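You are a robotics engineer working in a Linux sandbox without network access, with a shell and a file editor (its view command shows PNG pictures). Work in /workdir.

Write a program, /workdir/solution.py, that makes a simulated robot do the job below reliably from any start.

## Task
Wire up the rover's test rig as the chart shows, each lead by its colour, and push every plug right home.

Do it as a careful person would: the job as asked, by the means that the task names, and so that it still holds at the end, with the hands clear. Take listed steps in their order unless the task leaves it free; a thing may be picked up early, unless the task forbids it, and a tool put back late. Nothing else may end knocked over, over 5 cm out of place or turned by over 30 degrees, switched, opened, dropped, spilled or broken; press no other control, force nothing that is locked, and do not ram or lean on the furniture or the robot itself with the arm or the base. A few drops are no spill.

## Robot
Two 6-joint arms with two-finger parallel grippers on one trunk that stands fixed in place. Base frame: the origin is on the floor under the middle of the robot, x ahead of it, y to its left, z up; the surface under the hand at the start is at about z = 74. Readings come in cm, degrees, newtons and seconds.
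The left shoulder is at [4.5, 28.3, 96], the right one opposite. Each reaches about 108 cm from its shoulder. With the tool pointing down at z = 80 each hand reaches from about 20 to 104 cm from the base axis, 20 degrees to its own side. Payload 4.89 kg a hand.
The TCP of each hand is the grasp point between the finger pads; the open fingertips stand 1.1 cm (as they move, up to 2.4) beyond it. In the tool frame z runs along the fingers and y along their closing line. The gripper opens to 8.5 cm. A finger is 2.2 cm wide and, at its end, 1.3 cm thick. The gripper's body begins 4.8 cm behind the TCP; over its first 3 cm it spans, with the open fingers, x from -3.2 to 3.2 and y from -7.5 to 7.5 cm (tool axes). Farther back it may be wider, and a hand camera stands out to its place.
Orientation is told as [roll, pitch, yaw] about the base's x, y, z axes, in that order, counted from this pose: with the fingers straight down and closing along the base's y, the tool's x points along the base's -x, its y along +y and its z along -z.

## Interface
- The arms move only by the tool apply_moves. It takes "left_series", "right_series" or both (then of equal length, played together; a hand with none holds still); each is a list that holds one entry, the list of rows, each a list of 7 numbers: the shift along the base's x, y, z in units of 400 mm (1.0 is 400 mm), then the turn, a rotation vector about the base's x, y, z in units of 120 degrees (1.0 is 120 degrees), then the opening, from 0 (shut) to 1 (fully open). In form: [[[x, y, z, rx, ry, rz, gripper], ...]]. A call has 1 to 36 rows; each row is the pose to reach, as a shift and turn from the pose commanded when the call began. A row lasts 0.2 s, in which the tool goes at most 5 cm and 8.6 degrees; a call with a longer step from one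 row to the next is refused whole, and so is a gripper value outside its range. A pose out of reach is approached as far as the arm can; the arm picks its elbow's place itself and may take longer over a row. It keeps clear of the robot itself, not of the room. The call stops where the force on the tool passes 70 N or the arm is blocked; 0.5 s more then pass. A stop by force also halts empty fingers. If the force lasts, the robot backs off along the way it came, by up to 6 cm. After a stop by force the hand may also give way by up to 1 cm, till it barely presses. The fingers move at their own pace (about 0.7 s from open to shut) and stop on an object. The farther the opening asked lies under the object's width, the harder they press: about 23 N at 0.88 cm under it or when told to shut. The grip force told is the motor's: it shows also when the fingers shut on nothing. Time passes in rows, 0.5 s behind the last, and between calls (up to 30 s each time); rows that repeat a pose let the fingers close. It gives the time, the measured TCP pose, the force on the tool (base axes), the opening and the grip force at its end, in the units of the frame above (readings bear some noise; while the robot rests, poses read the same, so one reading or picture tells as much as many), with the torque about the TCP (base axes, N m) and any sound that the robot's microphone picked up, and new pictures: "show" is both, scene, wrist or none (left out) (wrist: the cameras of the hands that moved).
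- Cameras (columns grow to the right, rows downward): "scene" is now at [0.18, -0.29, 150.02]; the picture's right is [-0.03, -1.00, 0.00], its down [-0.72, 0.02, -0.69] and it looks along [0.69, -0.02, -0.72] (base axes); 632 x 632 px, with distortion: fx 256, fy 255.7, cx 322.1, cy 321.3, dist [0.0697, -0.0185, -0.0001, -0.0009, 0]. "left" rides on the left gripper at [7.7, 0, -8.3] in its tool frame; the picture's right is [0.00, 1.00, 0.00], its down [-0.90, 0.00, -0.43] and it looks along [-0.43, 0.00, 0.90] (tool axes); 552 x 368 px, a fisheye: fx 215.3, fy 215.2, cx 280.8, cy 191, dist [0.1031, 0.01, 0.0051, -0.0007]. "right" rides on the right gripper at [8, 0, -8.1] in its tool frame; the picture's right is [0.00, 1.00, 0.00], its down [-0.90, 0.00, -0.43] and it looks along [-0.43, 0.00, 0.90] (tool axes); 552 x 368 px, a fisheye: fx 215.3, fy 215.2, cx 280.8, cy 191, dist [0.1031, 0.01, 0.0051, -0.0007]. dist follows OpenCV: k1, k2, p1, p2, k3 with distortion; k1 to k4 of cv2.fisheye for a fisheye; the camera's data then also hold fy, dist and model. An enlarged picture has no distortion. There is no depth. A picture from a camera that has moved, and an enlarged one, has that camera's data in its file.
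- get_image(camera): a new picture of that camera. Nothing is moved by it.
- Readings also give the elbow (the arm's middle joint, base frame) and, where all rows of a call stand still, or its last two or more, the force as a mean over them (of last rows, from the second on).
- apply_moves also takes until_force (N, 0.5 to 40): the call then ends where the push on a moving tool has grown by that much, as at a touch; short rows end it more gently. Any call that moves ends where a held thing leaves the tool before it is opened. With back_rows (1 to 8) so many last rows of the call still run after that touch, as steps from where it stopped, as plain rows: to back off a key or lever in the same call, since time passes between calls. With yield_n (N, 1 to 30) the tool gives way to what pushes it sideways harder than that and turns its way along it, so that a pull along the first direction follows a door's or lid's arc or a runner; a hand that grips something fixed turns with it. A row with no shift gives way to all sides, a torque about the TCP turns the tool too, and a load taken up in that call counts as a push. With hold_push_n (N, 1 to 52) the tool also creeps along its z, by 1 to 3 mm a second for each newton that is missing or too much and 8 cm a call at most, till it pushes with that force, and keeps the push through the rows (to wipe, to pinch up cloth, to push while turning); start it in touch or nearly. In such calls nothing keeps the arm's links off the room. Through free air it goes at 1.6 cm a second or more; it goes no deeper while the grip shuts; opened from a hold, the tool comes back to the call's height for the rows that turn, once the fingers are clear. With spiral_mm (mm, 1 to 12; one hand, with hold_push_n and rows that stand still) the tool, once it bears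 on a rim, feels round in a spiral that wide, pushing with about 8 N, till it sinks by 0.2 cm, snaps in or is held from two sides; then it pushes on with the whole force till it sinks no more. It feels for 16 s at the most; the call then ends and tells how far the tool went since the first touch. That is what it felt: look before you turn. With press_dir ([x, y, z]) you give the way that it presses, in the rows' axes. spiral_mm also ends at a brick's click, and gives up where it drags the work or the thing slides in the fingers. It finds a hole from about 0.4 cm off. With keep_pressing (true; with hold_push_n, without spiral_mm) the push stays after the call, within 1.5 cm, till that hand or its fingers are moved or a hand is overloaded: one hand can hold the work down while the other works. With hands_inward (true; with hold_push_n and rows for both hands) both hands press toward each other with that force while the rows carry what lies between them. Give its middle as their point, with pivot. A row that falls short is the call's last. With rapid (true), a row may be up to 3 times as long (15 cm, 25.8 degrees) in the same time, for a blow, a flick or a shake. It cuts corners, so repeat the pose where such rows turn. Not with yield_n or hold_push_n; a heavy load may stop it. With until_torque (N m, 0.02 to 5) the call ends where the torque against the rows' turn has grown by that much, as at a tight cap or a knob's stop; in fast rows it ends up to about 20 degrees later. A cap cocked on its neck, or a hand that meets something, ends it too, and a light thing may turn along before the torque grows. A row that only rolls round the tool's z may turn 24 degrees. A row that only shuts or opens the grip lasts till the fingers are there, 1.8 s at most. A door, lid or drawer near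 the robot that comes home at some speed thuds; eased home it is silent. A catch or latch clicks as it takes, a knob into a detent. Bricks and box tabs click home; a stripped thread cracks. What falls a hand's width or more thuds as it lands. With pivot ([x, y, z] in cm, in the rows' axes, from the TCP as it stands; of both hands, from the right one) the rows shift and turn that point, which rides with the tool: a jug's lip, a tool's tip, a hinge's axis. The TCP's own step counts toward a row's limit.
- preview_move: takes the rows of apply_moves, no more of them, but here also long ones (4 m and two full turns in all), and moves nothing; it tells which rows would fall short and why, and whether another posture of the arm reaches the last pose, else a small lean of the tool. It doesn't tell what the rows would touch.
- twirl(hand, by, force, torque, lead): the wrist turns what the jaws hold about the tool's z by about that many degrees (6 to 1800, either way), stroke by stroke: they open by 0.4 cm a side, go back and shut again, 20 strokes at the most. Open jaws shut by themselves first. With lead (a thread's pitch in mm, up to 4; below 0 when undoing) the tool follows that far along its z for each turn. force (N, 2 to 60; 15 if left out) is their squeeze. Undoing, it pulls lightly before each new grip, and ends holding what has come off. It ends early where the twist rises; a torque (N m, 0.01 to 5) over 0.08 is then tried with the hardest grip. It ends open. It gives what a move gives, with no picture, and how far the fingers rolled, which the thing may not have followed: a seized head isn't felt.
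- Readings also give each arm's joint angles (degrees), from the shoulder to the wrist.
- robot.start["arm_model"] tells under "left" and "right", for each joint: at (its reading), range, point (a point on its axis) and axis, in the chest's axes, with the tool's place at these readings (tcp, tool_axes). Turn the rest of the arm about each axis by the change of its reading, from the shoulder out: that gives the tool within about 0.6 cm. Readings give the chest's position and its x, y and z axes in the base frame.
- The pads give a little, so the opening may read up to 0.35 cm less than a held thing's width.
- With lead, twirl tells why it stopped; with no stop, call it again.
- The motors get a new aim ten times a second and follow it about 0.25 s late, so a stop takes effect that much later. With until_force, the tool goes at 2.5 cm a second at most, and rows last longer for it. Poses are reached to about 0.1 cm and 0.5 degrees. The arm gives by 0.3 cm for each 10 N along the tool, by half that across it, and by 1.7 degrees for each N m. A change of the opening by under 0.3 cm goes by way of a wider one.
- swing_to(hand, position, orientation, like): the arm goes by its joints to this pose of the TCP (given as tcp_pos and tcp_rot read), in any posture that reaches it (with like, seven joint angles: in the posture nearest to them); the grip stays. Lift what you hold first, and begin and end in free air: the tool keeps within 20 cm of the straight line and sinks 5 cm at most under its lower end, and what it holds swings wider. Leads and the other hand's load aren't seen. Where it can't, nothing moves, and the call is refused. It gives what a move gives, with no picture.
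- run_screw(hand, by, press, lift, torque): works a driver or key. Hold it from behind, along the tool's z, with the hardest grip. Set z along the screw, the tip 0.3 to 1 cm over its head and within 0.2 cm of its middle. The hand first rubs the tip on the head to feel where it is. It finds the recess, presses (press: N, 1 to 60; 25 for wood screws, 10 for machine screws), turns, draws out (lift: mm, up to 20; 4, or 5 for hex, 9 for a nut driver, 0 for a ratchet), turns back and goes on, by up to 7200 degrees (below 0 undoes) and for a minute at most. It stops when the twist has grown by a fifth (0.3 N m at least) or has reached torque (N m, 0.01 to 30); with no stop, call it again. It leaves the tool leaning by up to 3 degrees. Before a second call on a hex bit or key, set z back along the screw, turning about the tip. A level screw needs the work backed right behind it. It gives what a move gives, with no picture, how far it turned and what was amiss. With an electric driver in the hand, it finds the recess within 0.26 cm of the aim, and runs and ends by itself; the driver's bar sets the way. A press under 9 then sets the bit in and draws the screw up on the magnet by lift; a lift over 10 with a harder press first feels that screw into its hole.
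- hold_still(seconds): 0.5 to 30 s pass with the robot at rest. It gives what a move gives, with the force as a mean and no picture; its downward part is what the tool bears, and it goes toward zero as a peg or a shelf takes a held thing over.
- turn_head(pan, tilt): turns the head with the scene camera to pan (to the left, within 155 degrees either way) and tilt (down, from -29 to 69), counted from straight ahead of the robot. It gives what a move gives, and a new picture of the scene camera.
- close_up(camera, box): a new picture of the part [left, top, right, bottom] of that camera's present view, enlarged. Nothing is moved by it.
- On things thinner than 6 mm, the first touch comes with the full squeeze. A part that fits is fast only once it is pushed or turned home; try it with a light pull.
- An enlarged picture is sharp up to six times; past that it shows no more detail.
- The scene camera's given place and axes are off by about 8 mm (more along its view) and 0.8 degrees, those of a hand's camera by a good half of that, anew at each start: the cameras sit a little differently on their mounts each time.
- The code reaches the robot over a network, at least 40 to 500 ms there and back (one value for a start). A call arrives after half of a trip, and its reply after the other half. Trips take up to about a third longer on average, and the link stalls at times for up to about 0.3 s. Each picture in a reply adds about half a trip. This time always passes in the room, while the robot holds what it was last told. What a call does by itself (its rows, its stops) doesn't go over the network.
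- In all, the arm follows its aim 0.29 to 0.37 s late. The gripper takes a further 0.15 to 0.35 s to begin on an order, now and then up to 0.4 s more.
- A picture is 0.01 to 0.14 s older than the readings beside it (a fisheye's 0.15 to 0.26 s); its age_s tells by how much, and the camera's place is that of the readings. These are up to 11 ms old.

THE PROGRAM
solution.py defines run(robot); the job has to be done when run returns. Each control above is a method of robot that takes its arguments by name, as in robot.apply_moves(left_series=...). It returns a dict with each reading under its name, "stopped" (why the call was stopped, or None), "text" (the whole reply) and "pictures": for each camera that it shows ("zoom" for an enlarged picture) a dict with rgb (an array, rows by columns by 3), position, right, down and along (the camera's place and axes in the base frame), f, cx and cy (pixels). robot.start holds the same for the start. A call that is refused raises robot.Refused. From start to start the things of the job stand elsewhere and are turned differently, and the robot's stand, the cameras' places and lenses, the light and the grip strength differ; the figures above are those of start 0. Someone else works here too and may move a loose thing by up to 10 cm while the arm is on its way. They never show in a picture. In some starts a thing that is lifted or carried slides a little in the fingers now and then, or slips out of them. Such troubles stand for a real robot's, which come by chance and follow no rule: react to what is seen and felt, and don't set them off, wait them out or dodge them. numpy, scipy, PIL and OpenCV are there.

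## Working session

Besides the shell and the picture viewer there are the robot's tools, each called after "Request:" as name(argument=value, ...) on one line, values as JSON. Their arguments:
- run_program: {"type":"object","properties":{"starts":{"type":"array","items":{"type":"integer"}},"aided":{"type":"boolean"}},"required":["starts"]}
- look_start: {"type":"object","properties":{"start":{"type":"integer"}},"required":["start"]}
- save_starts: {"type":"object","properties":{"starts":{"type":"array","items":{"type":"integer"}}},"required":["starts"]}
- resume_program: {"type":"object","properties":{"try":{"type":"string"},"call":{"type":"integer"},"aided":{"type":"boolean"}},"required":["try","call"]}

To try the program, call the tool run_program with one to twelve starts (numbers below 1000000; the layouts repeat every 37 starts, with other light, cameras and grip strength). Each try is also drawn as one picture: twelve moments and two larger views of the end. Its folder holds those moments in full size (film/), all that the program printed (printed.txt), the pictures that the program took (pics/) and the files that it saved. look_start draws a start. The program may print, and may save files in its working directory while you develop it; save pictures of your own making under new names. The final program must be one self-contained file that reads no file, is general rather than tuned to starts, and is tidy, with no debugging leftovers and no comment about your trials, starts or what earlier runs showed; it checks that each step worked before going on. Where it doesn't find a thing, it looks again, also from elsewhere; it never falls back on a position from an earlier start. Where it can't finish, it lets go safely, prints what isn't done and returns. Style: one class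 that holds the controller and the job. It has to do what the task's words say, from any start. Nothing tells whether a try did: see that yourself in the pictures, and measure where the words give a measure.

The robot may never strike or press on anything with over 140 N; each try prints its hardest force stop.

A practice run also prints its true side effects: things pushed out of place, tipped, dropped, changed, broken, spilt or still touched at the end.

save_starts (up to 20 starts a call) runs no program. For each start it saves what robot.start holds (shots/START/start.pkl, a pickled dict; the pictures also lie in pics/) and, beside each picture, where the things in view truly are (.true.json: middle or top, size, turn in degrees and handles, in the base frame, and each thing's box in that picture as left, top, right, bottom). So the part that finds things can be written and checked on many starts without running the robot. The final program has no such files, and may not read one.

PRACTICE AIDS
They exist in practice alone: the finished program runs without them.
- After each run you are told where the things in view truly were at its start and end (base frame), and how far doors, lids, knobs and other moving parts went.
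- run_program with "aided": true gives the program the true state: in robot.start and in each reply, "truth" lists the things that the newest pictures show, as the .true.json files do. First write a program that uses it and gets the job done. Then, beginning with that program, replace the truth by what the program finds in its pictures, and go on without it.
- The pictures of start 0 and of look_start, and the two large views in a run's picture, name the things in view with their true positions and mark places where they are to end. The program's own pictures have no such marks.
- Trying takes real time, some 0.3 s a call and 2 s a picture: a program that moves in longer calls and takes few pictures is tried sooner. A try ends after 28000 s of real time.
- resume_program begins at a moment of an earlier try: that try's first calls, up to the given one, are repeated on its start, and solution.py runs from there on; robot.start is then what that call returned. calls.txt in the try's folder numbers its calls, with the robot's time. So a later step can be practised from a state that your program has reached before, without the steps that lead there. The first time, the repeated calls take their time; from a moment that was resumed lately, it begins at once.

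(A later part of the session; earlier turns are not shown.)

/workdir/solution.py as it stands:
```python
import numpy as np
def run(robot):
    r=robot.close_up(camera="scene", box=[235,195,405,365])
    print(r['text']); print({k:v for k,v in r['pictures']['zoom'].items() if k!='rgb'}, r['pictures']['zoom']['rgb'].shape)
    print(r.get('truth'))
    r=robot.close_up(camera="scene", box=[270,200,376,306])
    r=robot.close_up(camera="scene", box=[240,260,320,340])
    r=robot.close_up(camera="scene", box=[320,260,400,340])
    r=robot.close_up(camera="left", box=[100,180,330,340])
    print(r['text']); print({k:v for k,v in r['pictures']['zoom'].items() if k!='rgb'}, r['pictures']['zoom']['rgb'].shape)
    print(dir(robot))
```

View /workdir/runs/003_start0/film.png

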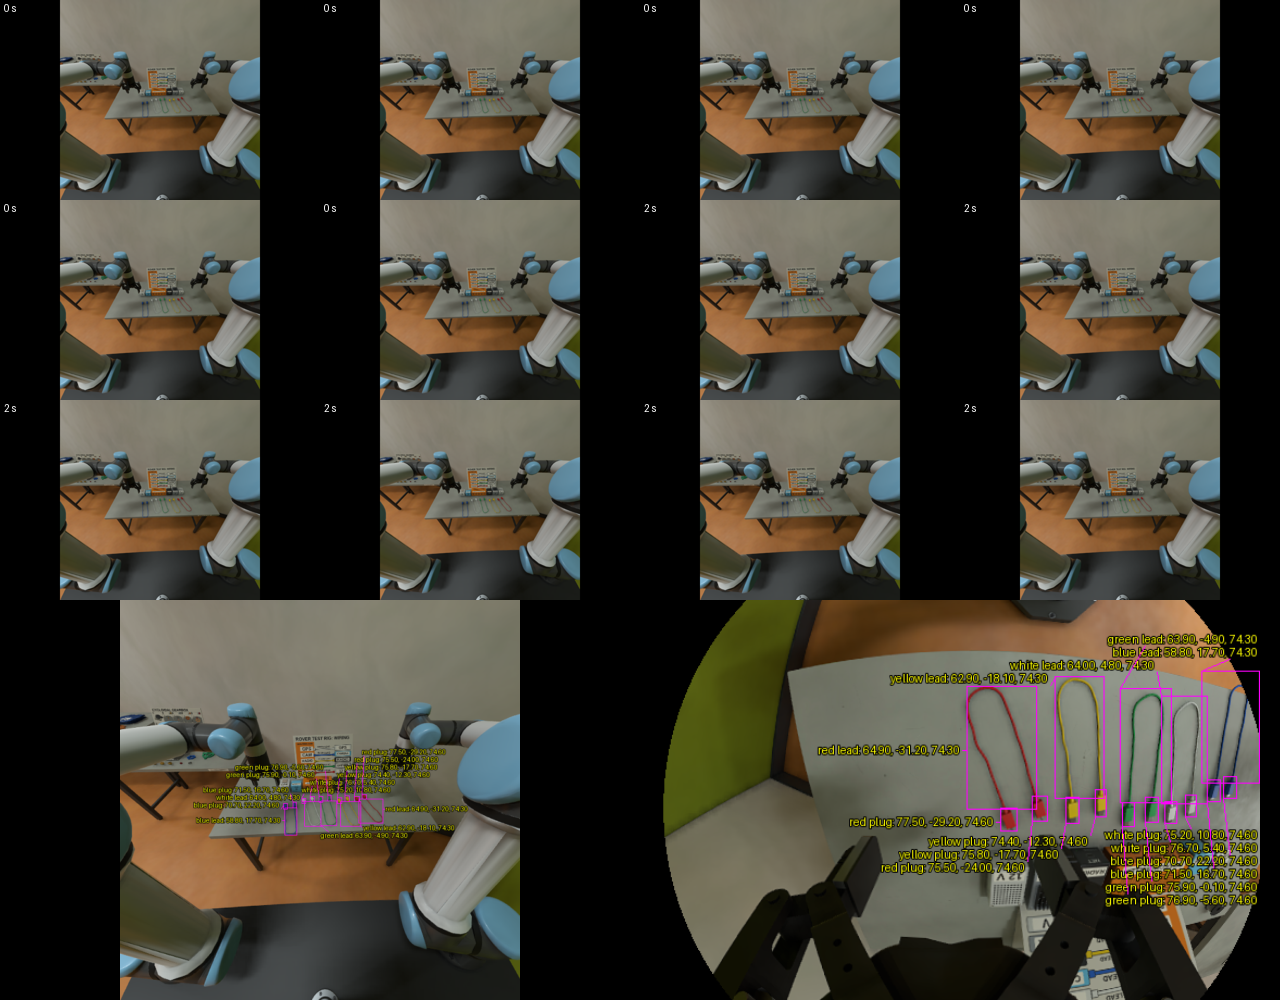

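View /workdir/runs/003_start0/pics/001_zoom.png

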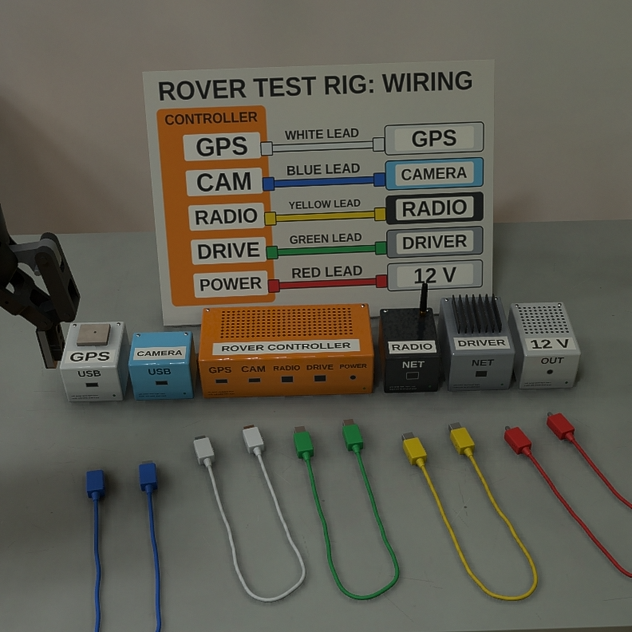

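View /workdir/runs/003_start0/pics/002_zoom.png

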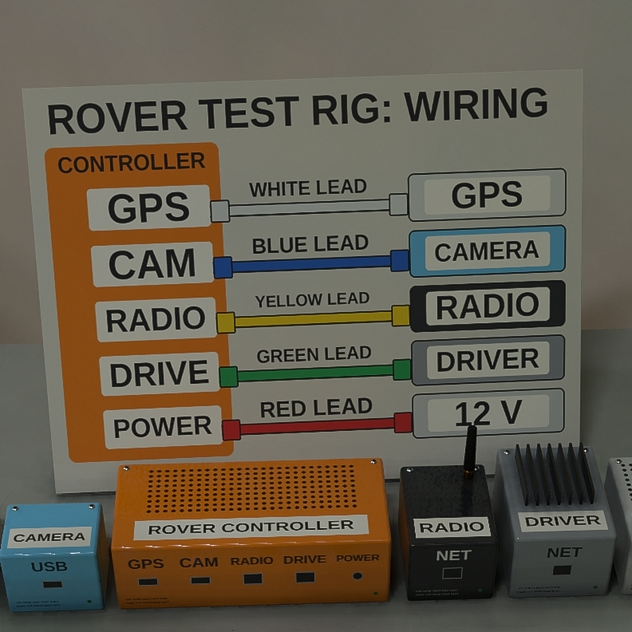

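View /workdir/runs/003_start0/pics/003_zoom.png

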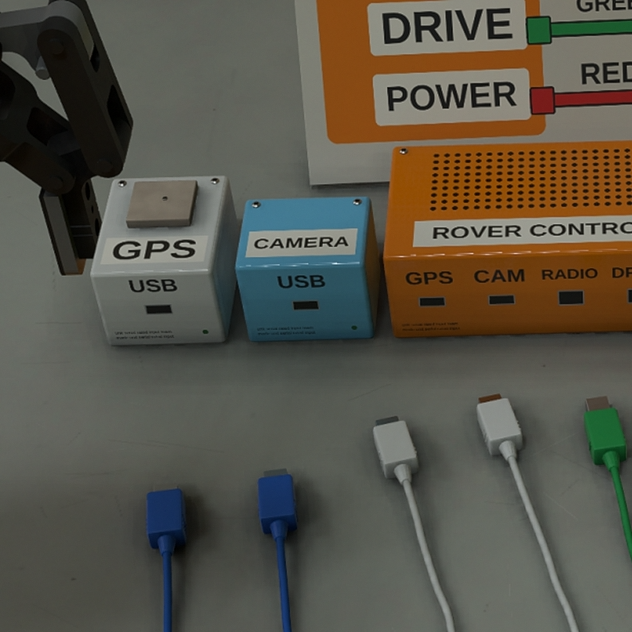

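View /workdir/runs/003_start0/pics/004_zoom.png

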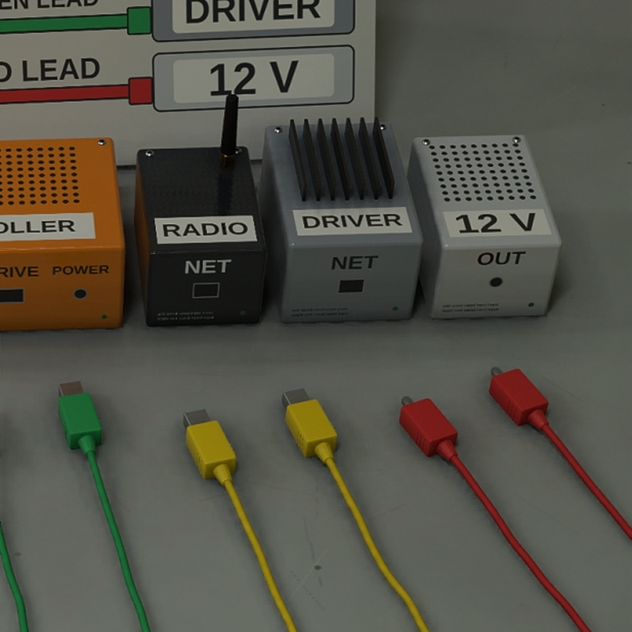

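```bash
cd /workdir; mkdir -p dev; cat > dev/mont.py <<'E'
import pickle, numpy as np, cv2, json
tiles=[]
for s in range(20):
    d=pickle.load(open(f'shots/{s}/start.pkl','rb'))
    t=json.load(open(f'shots/{s}/pics/000_scene.true.json'))['things']
    p=d['pictures']['scene']
    b=np.array([x['box'] for x in t])
    cx=(b[:,0].min()+b[:,2].max())//2; cy=b[:,1].min()-20
    w=int(p['f']*0.45)
    im=cv2.getRectSubPix(p['rgb'],(2*w,int(1.6*w)),(float(cx),float(cy)))
    im=cv2.resize(im,(640,512),interpolation=cv2.INTER_CUBIC)
    cv2.putText(im,str(s),(5,25),0,1,(255,255,0),2)
    tiles.append(im)
    print(s,p['position'],p['f'],p['rgb'].shape,d['head pan, tilt'],d['chest position'],d['left_tcp_pos'],d['right_tcp_pos'],d['pictures']['left']['f'],d['pictures']['left']['rgb'].shape, d['pictures']['left'].get('model'))
    print('   ',[(x['name'][:2],x['centre'],x['yaw'],x['size'][2]) for x in t if 'plug' in x['name']])
for k in range(4):
    T=tiles[k*6:k*6+6]
    while len(T)<6: T.append(np.zeros_like(tiles[0]))
    m=np.vstack([np.hstack(T[:3]),np.hstack(T[3:])])
    cv2.imwrite(f'dev/m{k}.png',m[...,::-1])
E
python3 dev/mont.py
```

```text
0 [  0.18  -0.29 150.02] 256.0 (632, 632, 3) [-1.9, 46.0] [0.01, 0.0, 96.01] [56.79, 23.11, 104.24] [65.41, -36.9, 101.03] 215.3 (368, 552, 3) fisheye
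    [('wh', [75.2, 10.8, 74.6], -75.0, 4.9), ('wh', [76.7, 5.4, 74.6], -75.0, 4.9), ('bl', [70.7, 22.2, 74.6], -82.0, 4.9), ('bl', [71.5, 16.7, 74.6], -82.0, 4.9), ('ye', [74.4, -12.3, 74.6], -76.0, 5.3), ('ye', [75.8, -17.7, 74.6], -76.0, 5.3), ('gr', [75.9, -0.1, 74.6], -80.0, 5.3), ('gr', [76.9, -5.6, 74.6], -80.0, 5.3), ('re', [75.5, -24.0, 74.6], -68.0, 5.0), ('re', [77.5, -29.2, 74.6], -68.0, 5.0)]
1 [8.0000e-02 1.1400e+00 1.4997e+02] 318.5 (632, 632, 3) [7.5, 46.3] [-0.0, -0.0, 96.02] [53.73, 15.97, 105.92] [53.04, -18.19, 100.32] 215.3 (368, 552, 3) fisheye
    [('wh', [73.9, 11.3, 74.6], -93.0, 4.9), ('wh', [73.6, 5.7, 74.6], -93.0, 4.9), ('bl', [70.5, 28.7, 74.6], -97.0, 4.9), ('bl', [69.9, 23.1, 74.6], -97.0, 4.9), ('ye', [68.2, -12.5, 74.6], -97.0, 5.3), ('ye', [67.5, -18.1, 74.6], -97.0, 5.3), ('gr', [71.5, -1.2, 74.6], -100.0, 5.3), ('gr', [70.6, -6.8, 74.6], -100.0, 5.3), ('re', [67.4, -22.4, 74.6], -104.0, 5.0), ('re', [66.1, -27.9, 74.6], -104.0, 5.0)]
2 [  0.32  -1.48 150.45] 279.6 (632, 632, 3) [-9.4, 43.1] [0.0, 0.02, 95.99] [71.56, 26.52, 100.04] [51.58, -21.94, 108.03] 215.3 (368, 552, 3) fisheye
    [('wh', [73.4, 11.4, 74.6], -105.0, 4.9), ('wh', [72.0, 5.9, 74.6], -105.0, 4.9), ('bl', [69.1, 23.6, 74.6], -86.0, 4.9), ('bl', [69.5, 18.0, 74.6], -86.0, 4.9), ('ye', [71.4, -13.6, 74.6], -80.0, 5.3), ('ye', [72.4, -19.1, 74.6], -80.0, 5.3), ('gr', [70.1, -3.0, 74.6], -116.0, 5.3), ('gr', [67.6, -8.0, 74.6], -116.0, 5.3), ('re', [65.3, -20.1, 74.7], -66.0, 5.0), ('re', [67.7, -25.2, 74.6], -65.0, 5.0)]
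3 [  0.37  -1.77 150.64] 279.6 (632, 632, 3) [-11.1, 42.0] [0.01, -0.01, 96.01] [54.22, 14.22, 102.91] [58.07, -37.58, 107.46] 215.3 (368, 552, 3) fisheye
    [('wh', [72.3, 7.1, 74.6], -111.0, 4.9), ('wh', [70.3, 1.9, 74.6], -113.0, 4.9), ('bl', [72.0, 19.6, 74.6], -91.0, 4.9), ('bl', [71.6, 14.3, 74.6], -95.0, 4.9), ('ye', [66.5, -15.0, 74.6], -75.0, 5.3), ('ye', [68.0, -20.7, 74.7], -70.0, 5.3), ('gr', [70.2, -2.9, 74.6], -101.0, 5.3), ('gr', [69.1, -8.4, 74.6], -101.0, 5.3), ('re', [72.2, -31.9, 74.6], -121.0, 5.0), ('re', [68.7, -36.2, 74.6], -126.0, 5.0)]
4 [  0.5    0.25 150.56] 276.0 (632, 632, 3) [1.6, 42.4] [-0.0, 0.0, 96.0] [63.78, 26.65, 106.8] [52.82, -18.76, 110.36] 215.3 (368, 552, 3) fisheye
    [('wh', [68.2, 15.9, 74.6], -69.0, 4.9), ('wh', [70.8, 11.0, 74.6], -67.0, 4.9), ('bl', [74.4, 31.9, 74.6], -84.0, 4.9), ('bl', [74.9, 26.3, 74.6], -84.0, 4.9), ('ye', [69.3, -8.6, 74.6], -74.0, 5.3), ('ye', [70.9, -14.0, 74.6], -74.0, 5.3), ('gr', [69.6, 3.0, 74.6], -102.0, 5.3), ('gr', [68.3, -2.5, 74.6], -105.0, 5.3), ('re', [73.2, -22.1, 74.6], -72.0, 5.0), ('re', [75.0, -27.4, 74.6], -72.0, 5.0)]
5 [ -0.69   0.69 148.85] 262.0 (632, 632, 3) [5.0, 53.9] [-0.02, -0.0, 95.98] [55.63, 38.95, 109.79] [59.3, -11.74, 109.87] 215.3 (368, 552, 3) fisheye
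    [('wh', [70.6, 21.3, 74.6], -86.0, 4.9), ('wh', [70.6, 15.8, 74.7], -90.0, 4.9), ('bl', [71.4, 31.3, 74.6], -101.0, 4.9), ('bl', [70.3, 25.8, 74.6], -101.0, 4.9), ('ye', [73.9, 0.2, 74.6], -65.0, 5.3), ('ye', [76.3, -4.8, 74.6], -65.0, 5.3), ('gr', [73.8, 11.0, 74.6], -117.0, 5.3), ('gr', [70.5, 6.1, 74.6], -107.0, 5.3), ('re', [72.7, -16.3, 74.6], -86.0, 5.0), ('re', [73.1, -21.8, 74.6], -86.0, 5.0)]
6 [  0.4   -1.26 149.62] 306.3 (632, 632, 3) [-8.0, 46.2] [-0.0, 0.0, 96.0] [54.43, 13.44, 110.92] [54.15, -31.09, 103.24] 215.3 (368, 552, 3) fisheye
    [('wh', [69.2, 3.6, 74.6], -96.0, 4.9), ('wh', [68.6, -1.9, 74.6], -96.0, 4.9), ('bl', [67.7, 14.4, 74.6], -110.0, 4.9), ('bl', [65.8, 9.2, 74.6], -110.0, 4.9), ('ye', [66.6, -22.1, 74.6], -85.0, 5.3), ('ye', [67.1, -27.7, 74.6], -85.0, 5.3), ('gr', [69.0, -6.1, 74.6], -84.0, 5.3), ('gr', [69.6, -11.6, 74.6], -84.0, 5.3), ('re', [69.5, -36.9, 74.6], -88.0, 5.0), ('re', [69.7, -42.5, 74.6], -88.0, 5.0)]
7 [  0.61   0.32 150.78] 277.6 (632, 632, 3) [2.0, 41.1] [0.0, -0.01, 96.0] [57.04, 37.41, 101.56] [62.14, -18.42, 101.4] 215.3 (368, 552, 3) fisheye
    [('wh', [83.9, 20.9, 74.6], -103.0, 4.9), ('wh', [82.6, 15.5, 74.6], -103.0, 4.9), ('bl', [75.8, 25.7, 74.6], -103.0, 4.9), ('bl', [74.5, 20.2, 74.6], -104.0, 4.9), ('ye', [75.6, -2.3, 74.6], -67.0, 5.3), ('ye', [73.4, -5.7, 74.6], -52.0, 5.3), ('gr', [84.4, 2.9, 74.6], -89.0, 5.3), ('gr', [84.5, -2.7, 74.6], -89.0, 5.3), ('re', [84.8, -14.1, 74.6], -95.0, 5.0), ('re', [84.1, -19.5, 74.6], -100.0, 5.0)]
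8 [5.9000e-01 1.0000e-01 1.5072e+02] 297.4 (632, 632, 3) [0.6, 41.5] [-0.0, 0.0, 96.01] [63.12, 42.89, 106.15] [69.12, -19.93, 100.61] 215.3 (368, 552, 3) fisheye
    [('wh', [73.1, 22.1, 74.6], -101.0, 4.9), ('wh', [72.0, 16.6, 74.6], -101.0, 4.9), ('bl', [73.6, 32.1, 74.6], -109.0, 4.9), ('bl', [71.8, 26.8, 74.6], -109.0, 4.9), ('ye', [74.5, -1.1, 74.6], -118.0, 5.3), ('ye', [71.9, -6.1, 74.6], -118.0, 5.3), ('gr', [72.2, 10.3, 74.6], -104.0, 5.3), ('gr', [70.8, 4.9, 74.6], -104.0, 5.3), ('re', [71.1, -16.4, 74.6], -106.0, 5.0), ('re', [69.5, -21.8, 74.6], -106.0, 5.0)]
9 [ -0.36  -1.36 149.38] 252.8 (632, 632, 3) [-9.4, 50.2] [0.0, 0.0, 96.01] [54.84, 32.78, 109.32] [60.86, -27.01, 105.74] 215.3 (368, 552, 3) fisheye
    [('wh', [73.9, 15.0, 74.6], -118.0, 4.9), ('wh', [70.4, 10.4, 74.6], -117.0, 4.9), ('bl', [69.8, 26.8, 74.6], -87.0, 4.9), ('bl', [69.9, 21.8, 74.7], -85.0, 4.9), ('ye', [79.0, -4.4, 74.6], -85.0, 5.3), ('ye', [79.5, -10.0, 74.6], -85.0, 5.3), ('gr', [78.2, 9.5, 74.6], -89.0, 5.3), ('gr', [78.3, 3.9, 74.6], -89.0, 5.3), ('re', [69.0, -19.8, 74.6], -80.0, 5.0), ('re', [70.0, -25.3, 74.6], -80.0, 5.0)]
10 [-3.3000e-01 -1.1000e-01  1.4928e+02] 279.0 (632, 632, 3) [-0.8, 50.9] [-0.0, 0.01, 96.02] [61.06, 12.38, 105.1] [47.4, -35.75, 109.2] 215.3 (368, 552, 3) fisheye
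    [('wh', [79.8, 2.1, 74.6], -72.0, 4.9), ('wh', [81.6, -3.2, 74.6], -72.0, 4.9), ('bl', [81.5, 19.3, 74.6], -95.0, 4.9), ('bl', [81.0, 13.7, 74.6], -95.0, 4.9), ('ye', [73.8, -13.2, 74.6], -107.0, 5.3), ('ye', [72.1, -18.5, 74.7], -107.0, 5.3), ('gr', [85.2, -15.1, 74.6], -87.0, 5.3), ('gr', [85.4, -20.7, 74.6], -87.0, 5.3), ('re', [71.4, -25.2, 74.6], -77.0, 5.0), ('re', [72.6, -30.7, 74.6], -77.0, 5.0)]
11 [ -0.88   0.79 148.64] 244.6 (632, 632, 3) [5.8, 55.4] [-0.01, -0.01, 96.01] [65.79, 45.11, 109.03] [67.42, -27.06, 107.21] 215.3 (368, 552, 3) fisheye
    [('wh', [76.0, 25.0, 74.6], -96.0, 4.9), ('wh', [75.4, 19.4, 74.6], -96.0, 4.9), ('bl', [77.7, 36.6, 74.6], -104.0, 4.9), ('bl', [76.4, 31.1, 74.6], -104.0, 4.9), ('ye', [75.4, -2.8, 74.6], -111.0, 5.3), ('ye', [73.4, -8.0, 74.6], -111.0, 5.3), ('gr', [76.7, 9.3, 74.6], -110.0, 5.3), ('gr', [74.8, 4.0, 74.6], -110.0, 5.3), ('re', [69.5, -13.3, 74.6], -94.0, 5.0), ('re', [69.1, -18.9, 74.6], -94.0, 5.0)]
12 [  0.43  -0.2  149.95] 279.6 (632, 632, 3) [-1.3, 45.2] [-0.01, 0.0, 96.0] [65.1, 13.88, 101.96] [66.36, -31.48, 107.5] 215.3 (368, 552, 3) fisheye
    [('wh', [66.4, 6.5, 74.6], -59.0, 4.9), ('wh', [68.8, 1.5, 74.6], -61.0, 4.9), ('bl', [67.2, 20.2, 74.6], -100.0, 4.9), ('bl', [66.2, 14.6, 74.6], -100.0, 4.9), ('ye', [67.1, -15.8, 74.6], -68.0, 5.3), ('ye', [69.3, -20.8, 74.6], -70.0, 5.3), ('gr', [72.0, -4.0, 74.6], -73.0, 5.3), ('gr', [72.8, -9.5, 74.6], -80.0, 5.3), ('re', [69.1, -28.4, 74.6], -106.0, 5.0), ('re', [67.3, -33.8, 74.6], -102.0, 5.0)]
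13 [ 4.000e-02 -1.500e-01  1.498e+02] 253.8 (632, 632, 3) [-1.0, 47.4] [0.01, -0.01, 95.98] [53.79, 15.78, 104.42] [68.93, -39.91, 101.5] 215.3 (368, 552, 3) fisheye
    [('wh', [75.6, 13.4, 74.6], -97.0, 4.9), ('wh', [74.9, 7.8, 74.6], -97.0, 4.9), ('bl', [65.7, 15.0, 74.6], -80.0, 4.9), ('bl', [66.6, 9.5, 74.6], -80.0, 4.9), ('ye', [77.8, -10.0, 74.6], -75.0, 5.3), ('ye', [79.9, -14.0, 74.6], -74.0, 5.3), ('gr', [77.6, 0.9, 74.6], -95.0, 5.3), ('gr', [77.1, -4.7, 74.6], -95.0, 5.3), ('re', [79.1, -21.6, 74.6], -102.0, 5.0), ('re', [77.8, -27.0, 74.6], -103.0, 5.0)]
14 [  0.17   0.27 150.  ] 272.7 (632, 632, 3) [1.7, 46.0] [0.01, 0.01, 96.0] [57.18, 32.88, 104.68] [64.55, -26.42, 103.23] 215.3 (368, 552, 3) fisheye
    [('wh', [77.3, 21.7, 74.6], -94.0, 4.9), ('wh', [76.9, 16.1, 74.6], -94.0, 4.9), ('bl', [78.6, 32.8, 74.6], -121.0, 4.9), ('bl', [75.7, 28.0, 74.6], -121.0, 4.9), ('ye', [74.2, -0.7, 74.6], -73.0, 5.3), ('ye', [75.9, -6.0, 74.6], -73.0, 5.3), ('gr', [80.4, 9.5, 74.6], -81.0, 5.3), ('gr', [81.3, 4.0, 74.6], -81.0, 5.3), ('re', [81.8, -17.5, 74.6], -74.0, 5.0), ('re', [83.4, -22.8, 74.6], -74.0, 5.0)]
15 [ -0.28  -2.85 150.04] 249.3 (632, 632, 3) [-18.9, 45.8] [-0.0, 0.01, 96.02] [53.26, 17.46, 103.37] [58.9, -37.79, 104.29] 215.3 (368, 552, 3) fisheye
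    [('wh', [66.7, -1.5, 74.6], -111.0, 4.9), ('wh', [65.1, -6.1, 74.6], -112.0, 4.9), ('bl', [72.0, 12.1, 74.6], -85.0, 4.9), ('bl', [73.1, 6.6, 74.6], -86.0, 4.9), ('ye', [73.8, -23.4, 74.6], -100.0, 5.3), ('ye', [72.9, -28.9, 74.6], -100.0, 5.3), ('gr', [69.8, -12.1, 74.6], -91.0, 5.3), ('gr', [69.7, -17.7, 74.6], -91.0, 5.3), ('re', [66.0, -34.3, 74.6], -99.0, 5.0), ('re', [65.2, -39.8, 74.6], -99.0, 5.0)]
16 [ -0.29  -1.28 149.46] 267.3 (632, 632, 3) [-8.7, 49.7] [0.01, -0.03, 96.01] [61.67, 25.48, 110.62] [61.47, -41.75, 110.64] 215.3 (368, 552, 3) fisheye
    [('wh', [73.9, 10.0, 74.6], -94.0, 4.9), ('wh', [73.4, 4.4, 74.6], -94.0, 4.9), ('bl', [79.8, 24.7, 74.6], -94.0, 4.9), ('bl', [79.4, 19.1, 74.6], -94.0, 4.9), ('ye', [72.1, -16.6, 74.6], -93.0, 5.3), ('ye', [71.8, -22.2, 74.6], -93.0, 5.3), ('gr', [79.5, -0.8, 74.6], -105.0, 5.3), ('gr', [78.0, -6.2, 74.6], -106.0, 5.3), ('re', [75.1, -32.5, 74.6], -67.0, 5.0), ('re', [77.3, -37.7, 74.6], -67.0, 5.0)]
17 [  0.29   1.55 150.43] 303.4 (632, 632, 3) [9.9, 43.3] [-0.01, -0.01, 96.0] [51.01, 23.24, 107.7] [62.52, -28.31, 107.08] 215.3 (368, 552, 3) fisheye
    [('wh', [71.1, 18.9, 74.6], -76.0, 4.9), ('wh', [72.5, 13.5, 74.6], -76.0, 4.9), ('bl', [75.3, 34.7, 74.6], -96.0, 4.9), ('bl', [74.8, 29.1, 74.6], -96.0, 4.9), ('ye', [68.7, -5.6, 74.6], -87.0, 5.3), ('ye', [68.7, -11.0, 74.7], -92.0, 5.3), ('gr', [72.5, 7.7, 74.6], -66.0, 5.3), ('gr', [74.8, 2.6, 74.6], -66.0, 5.3), ('re', [73.3, -15.5, 74.6], -100.0, 5.0), ('re', [72.5, -21.1, 74.6], -101.0, 5.0)]
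18 [-1.4000e-01  8.2000e-01  1.4957e+02] 272.4 (632, 632, 3) [5.5, 48.8] [-0.01, -0.02, 96.0] [62.64, 34.66, 102.61] [53.77, -15.84, 110.84] 215.3 (368, 552, 3) fisheye
    [('wh', [66.4, 19.5, 74.6], -88.0, 4.9), ('wh', [66.6, 13.9, 74.6], -88.0, 4.9), ('bl', [68.3, 36.6, 74.6], -90.0, 4.9), ('bl', [68.3, 31.0, 74.6], -90.0, 4.9), ('ye', [64.2, -3.3, 74.6], -75.0, 5.3), ('ye', [65.7, -8.7, 74.6], -75.0, 5.3), ('gr', [69.3, 9.1, 74.6], -91.0, 5.3), ('gr', [69.1, 3.5, 74.6], -91.0, 5.3), ('re', [68.9, -13.5, 74.6], -80.0, 5.0), ('re', [69.9, -19.0, 74.6], -80.0, 5.0)]
19 [ -0.44  -2.23 149.53] 252.6 (632, 632, 3) [-15.3, 49.1] [-0.01, -0.03, 96.0] [67.91, 22.62, 104.52] [62.9, -43.03, 104.43] 215.3 (368, 552, 3) fisheye
    [('wh', [74.1, 7.9, 74.6], -95.0, 4.9), ('wh', [73.3, 2.4, 74.6], -107.0, 4.9), ('bl', [73.4, 23.3, 74.6], -76.0, 4.9), ('bl', [74.3, 17.7, 74.6], -79.0, 4.9), ('ye', [67.6, -17.0, 74.6], -103.0, 5.3), ('ye', [66.3, -22.5, 74.6], -103.0, 5.3), ('gr', [72.6, -11.3, 74.6], -58.0, 5.3), ('gr', [75.6, -16.0, 74.6], -58.0, 5.3), ('re', [61.2, -27.6, 74.6], -67.0, 5.0), ('re', [63.4, -32.7, 74.6], -67.0, 5.0)]
```

View /workdir/dev/m0.png

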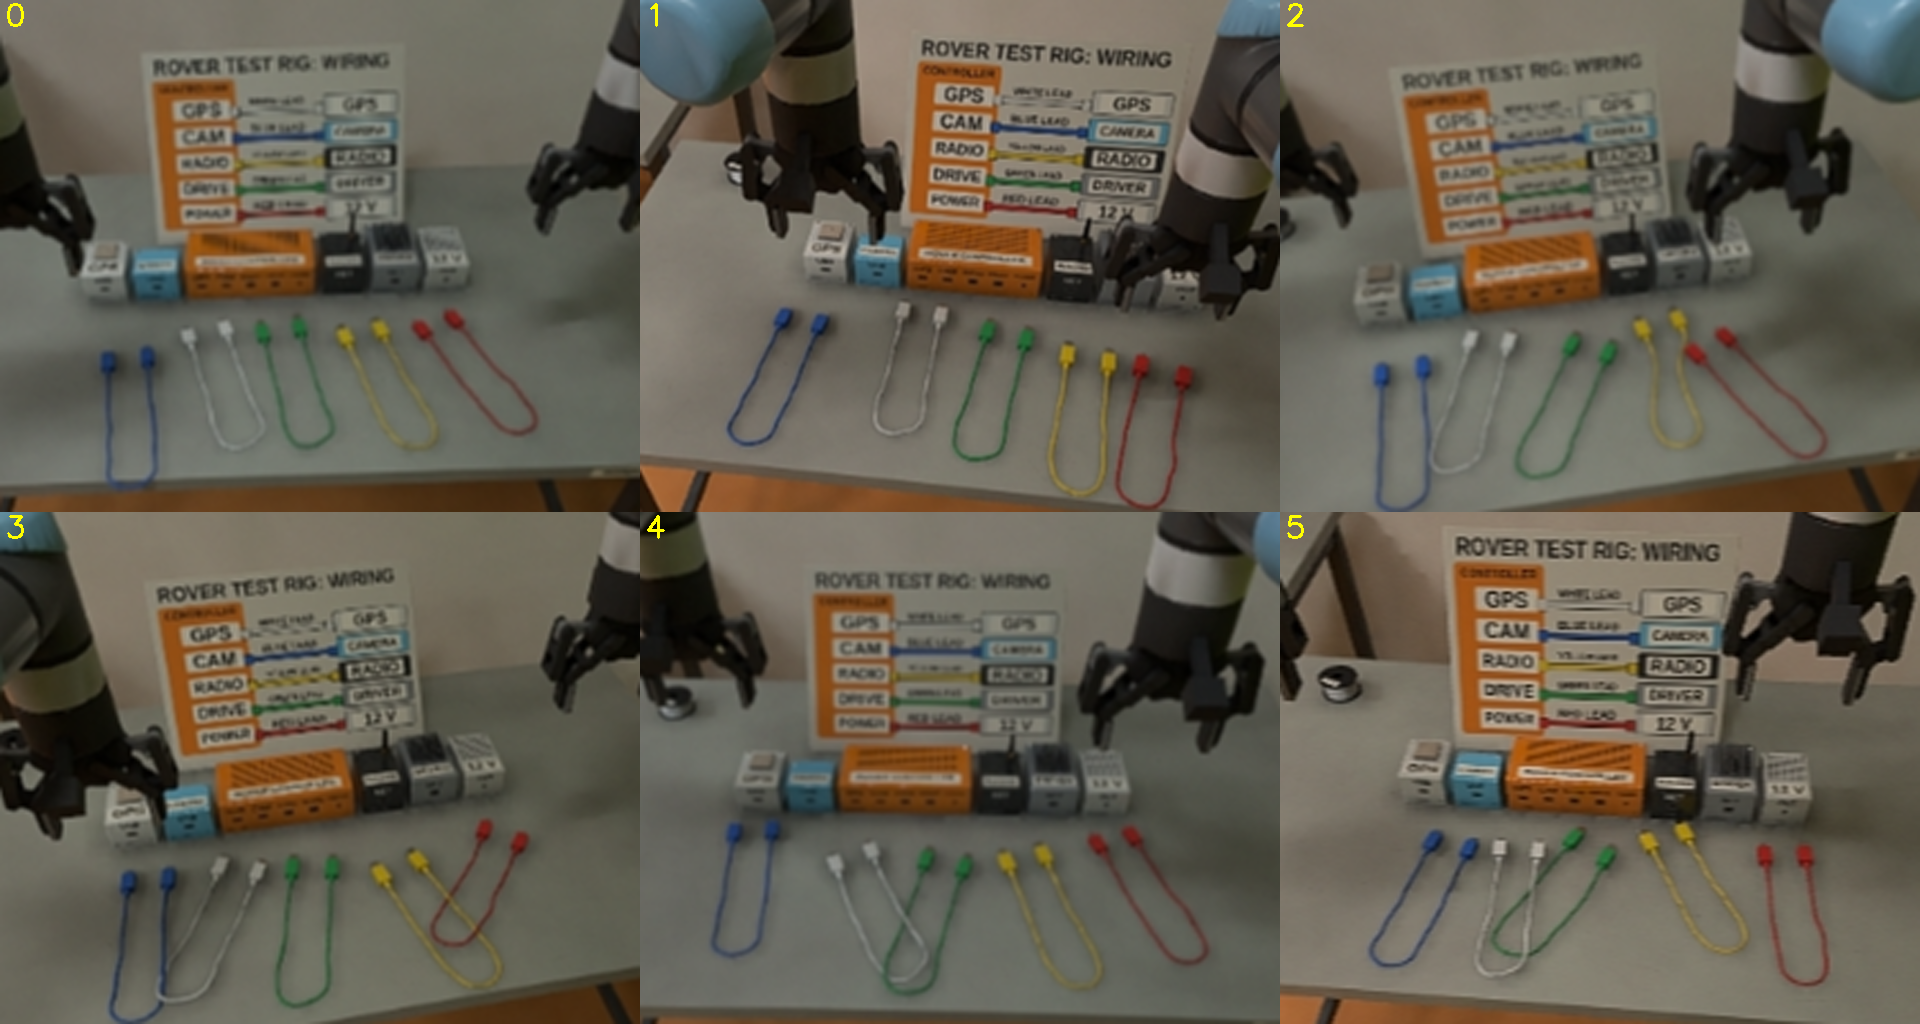

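View /workdir/dev/m1.png

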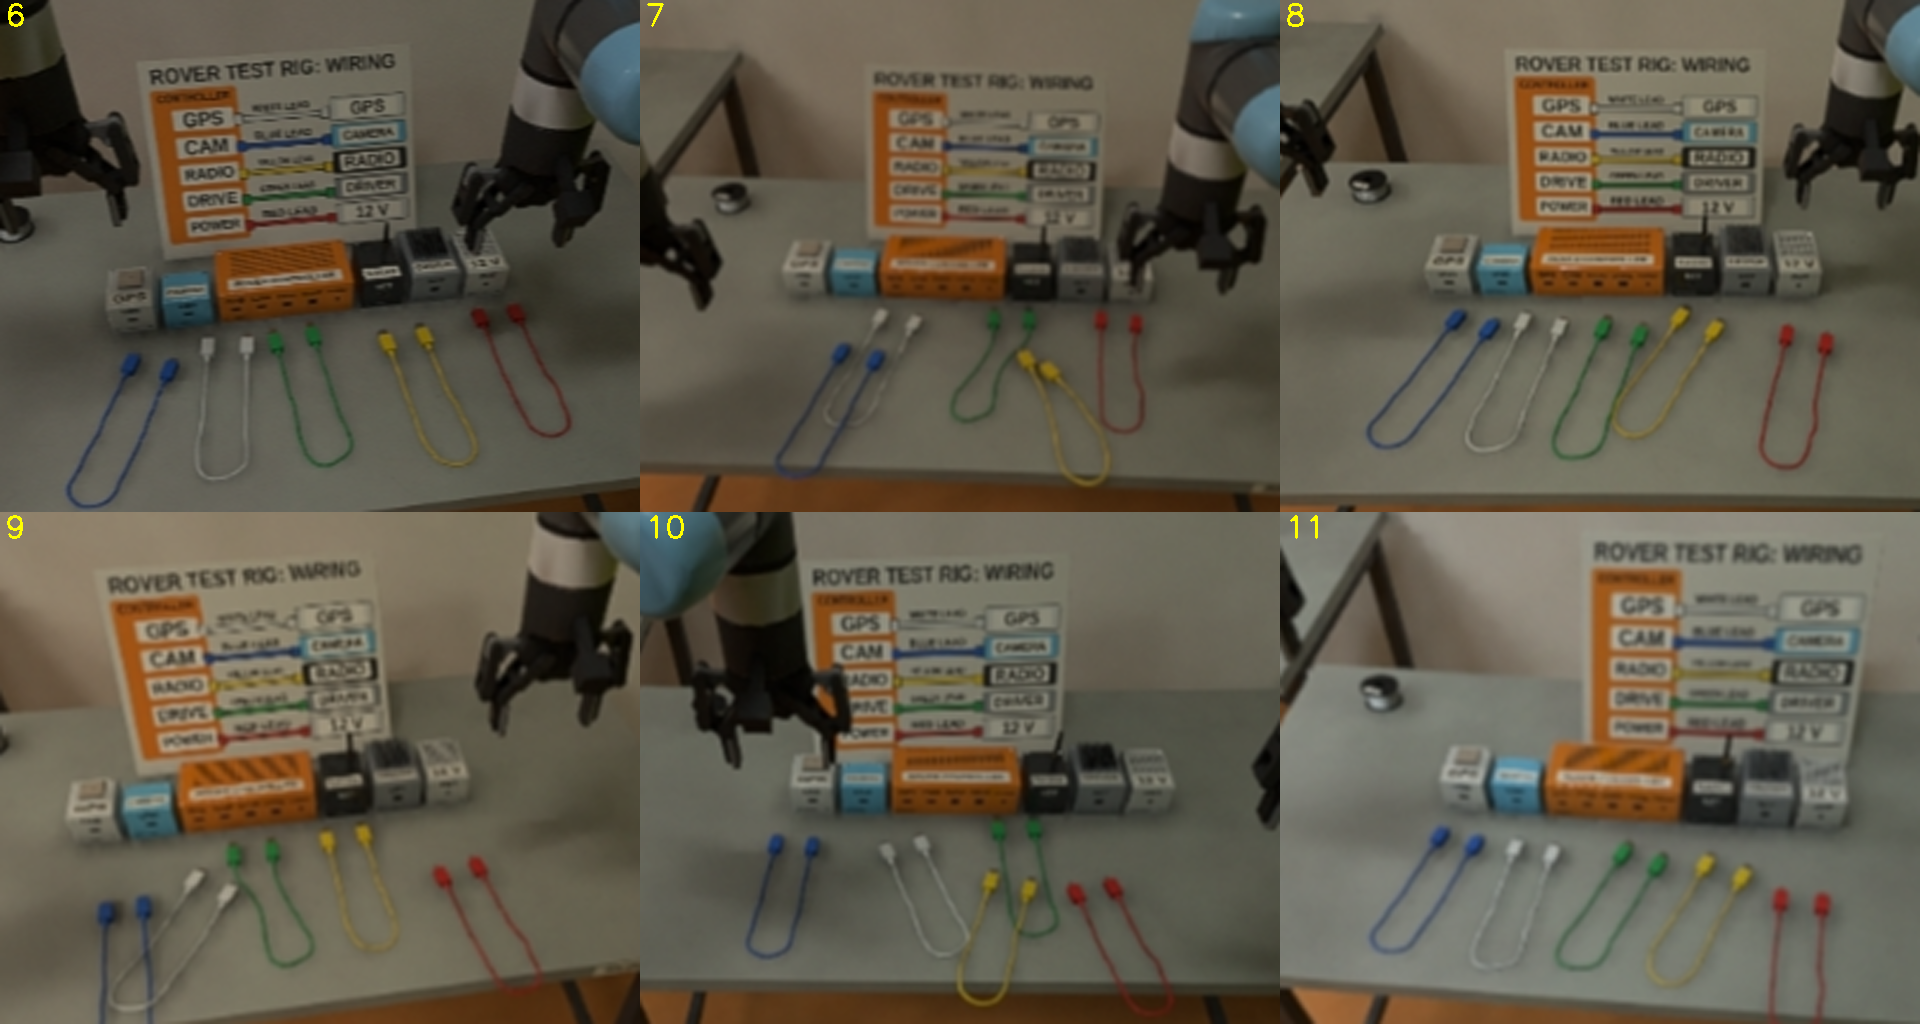

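View /workdir/dev/m2.png

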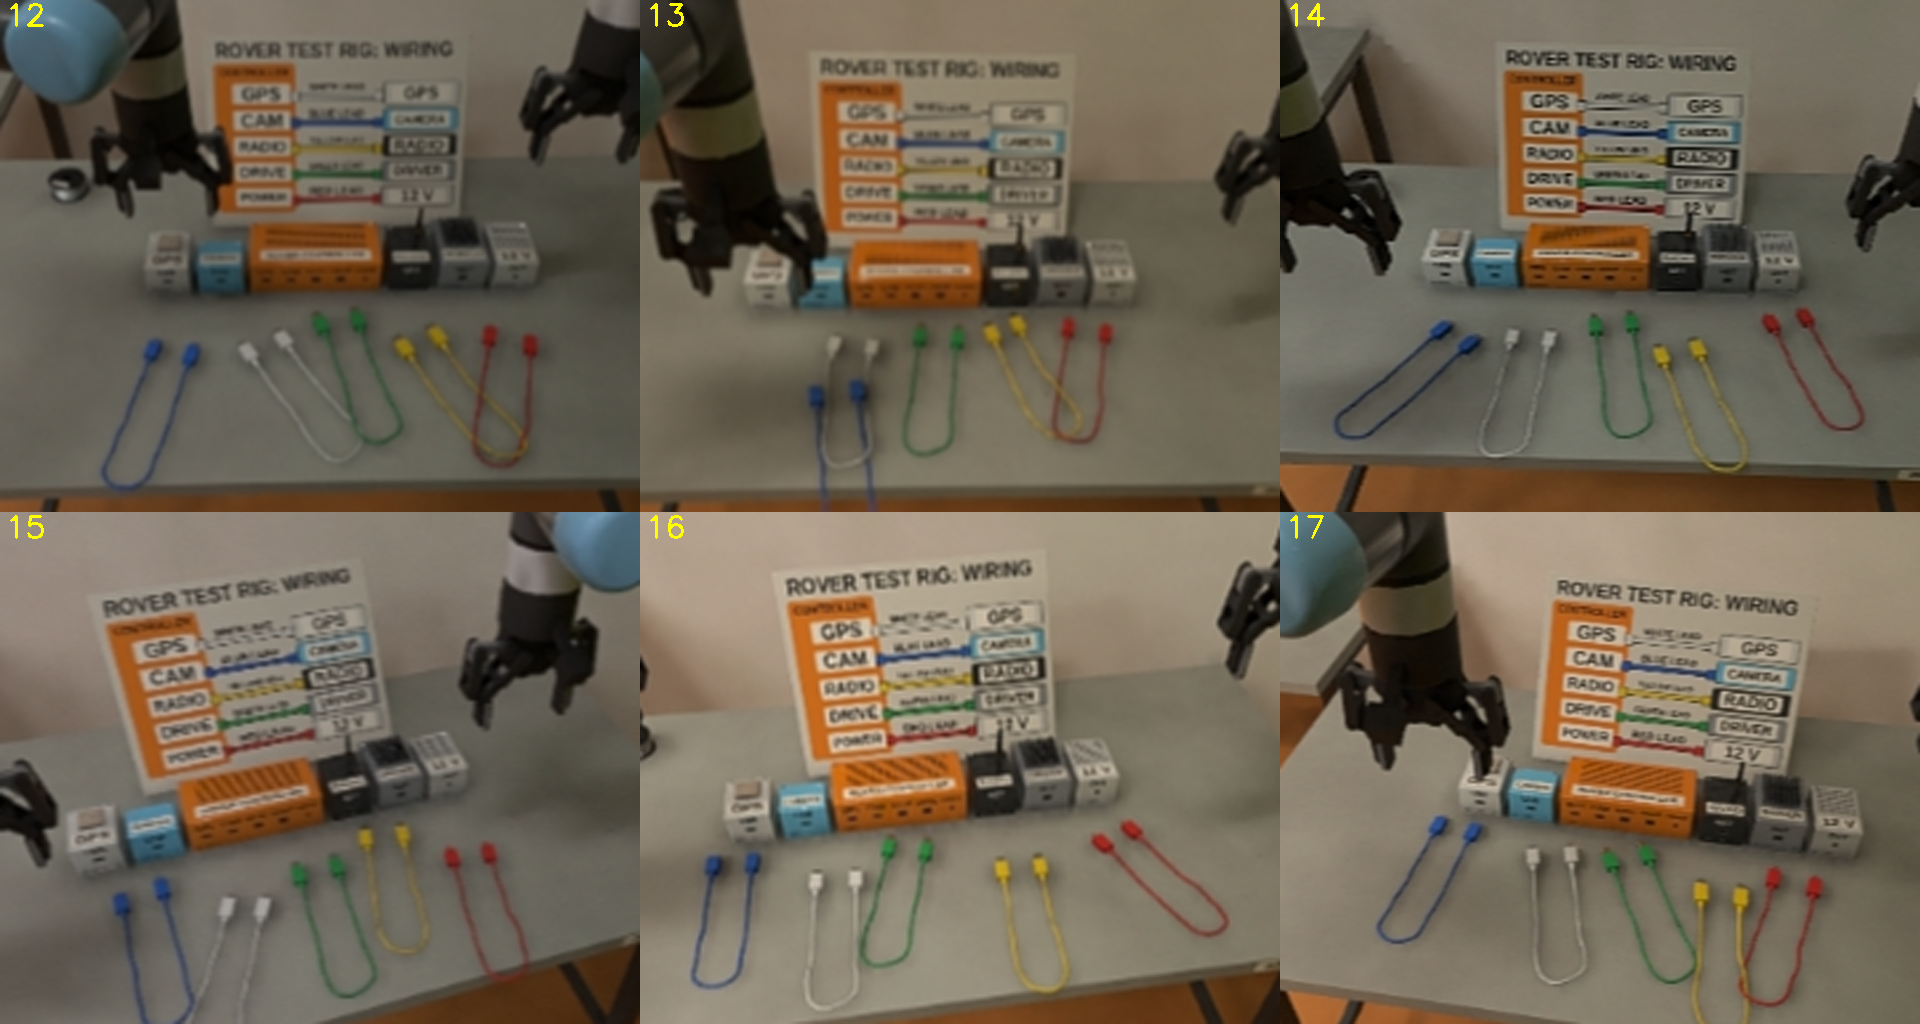

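```bash
cd /workdir; cat > dev/lib.py <<'E'
import numpy as np, cv2, json
def load(path):
    p=json.load(open(path+'.json'))
    for k in ('position','right','down','along','dist'):
        if k in p: p[k]=np.array(p[k],float)
    p['rgb']=cv2.imread(path+'.png')[...,::-1].copy()
    return p
def Rc(p):
    R=np.array([p['right'],p['down'],p['along']]); U,_,V=np.linalg.svd(R); return U@V
def rays(p,uv):
    uv=np.atleast_2d(np.array(uv,float))
    K=np.array([[p['f'],0,p['cx']],[0,p.get('fy',p['f']),p['cy']],[0,0,1]])
    if p.get('model')=='fisheye': n=cv2.fisheye.undistortPoints(uv[None],K,p['dist'])[0]
    elif 'dist' in p: n=cv2.undistortPoints(uv[None],K,p['dist'])[:,0]
    else: n=(uv-[p['cx'],p['cy']])/p['f']
    d=np.c_[n,np.ones(len(n))]@Rc(p); return d/np.linalg.norm(d,axis=1)[:,None]
def onplane(p,uv,val,ax=2):
    d=rays(p,uv); t=(val-p['position'][ax])/d[:,ax]; return p['position']+d*t[:,None]
def proj(p,X):
    X=np.atleast_2d(X); c=(X-p['position'])@Rc(p).T
    x,y=c[:,0]/c[:,2],c[:,1]/c[:,2]
    if p.get('model')=='fisheye':
        r=np.hypot(c[:,0],c[:,1])+1e-12; th=np.arctan2(r,c[:,2]); k=p['dist']
        td=th*(1+k[0]*th**2+k[1]*th**4+k[2]*th**6+k[3]*th**8); x,y=c[:,0]/r*td,c[:,1]/r*td
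    elif 'dist' in p:
        k=p['dist']; r2=x*x+y*y; s=1+k[0]*r2+k[1]*r2**2+k[4]*r2**3
        x,y=x*s+2*k[2]*x*y+k[3]*(r2+2*x*x), y*s+k[2]*(r2+2*y*y)+2*k[3]*x*y
    return np.c_[x*p['f']+p['cx'],y*p.get('fy',p['f'])+p['cy']]
E
cd dev; python3 -c "
from lib import *
np.set_printoptions(precision=2,suppress=True)
p=load('../runs/003_start0/pics/001_zoom')
b=onplane(p,[(66,402),(126,401),(133,400),(193,399),(204,398),(373,394),(383,393),(440,392),(446,391),(510,390),(518,389),(576,388),(165,328),(490,316)],74);print(b)
x=b[4,0]
print(onplane(p,[(92,385),(162,383),(222,381),(254,380),(287,379),(320,378),(353,377),(412,375),(481,373),(549,371),(200,359),(373,355),(62,366),(515,353),(445,351)],x,0))
print(onplane(p,[(142,71),(494,60)],b[-1,0],0))
"
```

```text
[[ 85.37  27.22  74.  ]
 [ 85.31  20.18  74.  ]
 [ 85.46  19.37  74.  ]
 [ 85.4   12.3   74.  ]
 [ 85.54  11.01  74.  ]
 [ 85.59  -9.03  74.  ]
 [ 85.72 -10.23  74.  ]
 [ 85.68 -17.03  74.  ]
 [ 85.83 -17.77  74.  ]
 [ 85.76 -25.42  74.  ]
 [ 85.91 -26.41  74.  ]
 [ 85.86 -33.38  74.  ]
 [ 99.14  16.71  74.  ]
 [100.27 -25.26  74.  ]]
[[ 85.54  23.78  76.4 ]
 [ 85.54  15.67  76.47]
 [ 85.54   8.69  76.58]
 [ 85.54   4.96  76.63]
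 [ 85.54   1.12  76.67]
 [ 85.54  -2.73  76.72]
 [ 85.54  -6.58  76.76]
 [ 85.54 -13.48  76.87]
 [ 85.54 -21.56  76.95]
 [ 85.54 -29.55  77.03]
 [ 85.54  10.93  79.94]
 [ 85.54  -8.8   79.99]
 [ 85.54  26.68  79.35]
 [ 85.54 -25.14  79.85]
 [ 85.54 -17.03  80.36]]
[[100.27  15.34 106.66]
 [100.27 -21.51 107.3 ]]
```

```bash
cd /workdir; cat > dev/xbase.py <<'E'
import numpy as np, cv2, pickle
from scipy.spatial.transform import Rotation as Rot
np.set_printoptions(precision=2,suppress=True,linewidth=200)
R0=np.diag([-1.,1,-1])
def ori(roll=0,pitch=0,yaw=0): return Rot.from_euler('xyz',[roll,pitch,yaw],degrees=True).as_matrix()@R0
class X:
    def __init__(s,robot):
        s.r=robot; s.st=dict(robot.start); s.grip={h:min(1,s.st[h+'_finger_gap']/8.5) for h in('left','right')}
        for h in s.grip:
            if s.st[h+'_gripper_force']>5: s.grip[h]=0
        s.n=0
    def upd(s,r):
        s.st.update(r); return r
    def pose(s,h): return np.array(s.st[h+'_tcp_pos']),ori(*s.st[h+'_tcp_rot'])
    def go(s,h,p=None,R=None,g=None,step=3.,hold=1,say=False,**kw):
        p0,Ra=s.pose(h)
        p=p0 if p is None else np.array(p,float); R=Ra if R is None else R
        return s.by(h,p-p0,Rot.from_matrix(R@Ra.T).as_rotvec(degrees=True),g,step,hold,say,**kw)
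    def by(s,h,d,w=(0,0,0),g=None,step=3.,hold=1,say=False,**kw):
        d=np.array(d,float); w=np.array(w,float)
        if g is not None: s.grip[h]=g
        n=int(max(1,np.ceil(np.linalg.norm(d)/step),np.ceil(np.linalg.norm(w)/7)))
        rows=[list(map(float,[*(d*k/n/40),*(w*k/n/120),s.grip[h]])) for k in range(1,n+1)]
        rows+=[rows[-1]]*hold
        r=s.upd(s.r.apply_moves(**{h+'_series':[rows]},**kw))
        if say or r['stopped']: s.say(h,r)
        return r
    def say(s,h,r):
        o='left' if h=='right' else 'right'
        print(' | '.join(l for l in r['text'].split('\n') if not l.startswith((o,'chest','head',h+'_joint',h+'_elbow'))).replace(h+'_',''))
    def shot(s,h,box=None,name=None):
        r=s.r.close_up(camera=h,box=box) if box else s.r.get_image(camera=h)
        p=r['pictures']['zoom' if box else h]
        if h!='scene': p['tcp']=s.pose(h)
        if name: pickle.dump(p,open(name+'.pkl','wb'))
        return p
E
cat dev/xbase.py > solution.py; cat >> solution.py <<'E'
def run(robot):
    x=X(robot)
    for h,ys in (('right',[-30,-21,-13,-4,2]),('left',[24,16,8,1])):
        for i,y in enumerate(ys):
            x.go(h,[80,y,90],ori(0,-35,0),say=True)
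            x.shot(h,[170,70,390,290],f'{h}_a{i}')
        for i,y in enumerate(ys[::-1]):
            x.go(h,[80,y,83],ori(0,-35,0),say=True)
            x.shot(h,[190,50,370,230],f'{h}_b{i}')
        x.go(h,[77,ys[1],84],ori(0,0,0),say=True)
        x.shot(h,None,f'{h}_c')
        x.go(h,[65,ys[0]*1.3,100],ori(0,0,0),say=True)
E
```

```text
(no output)
```

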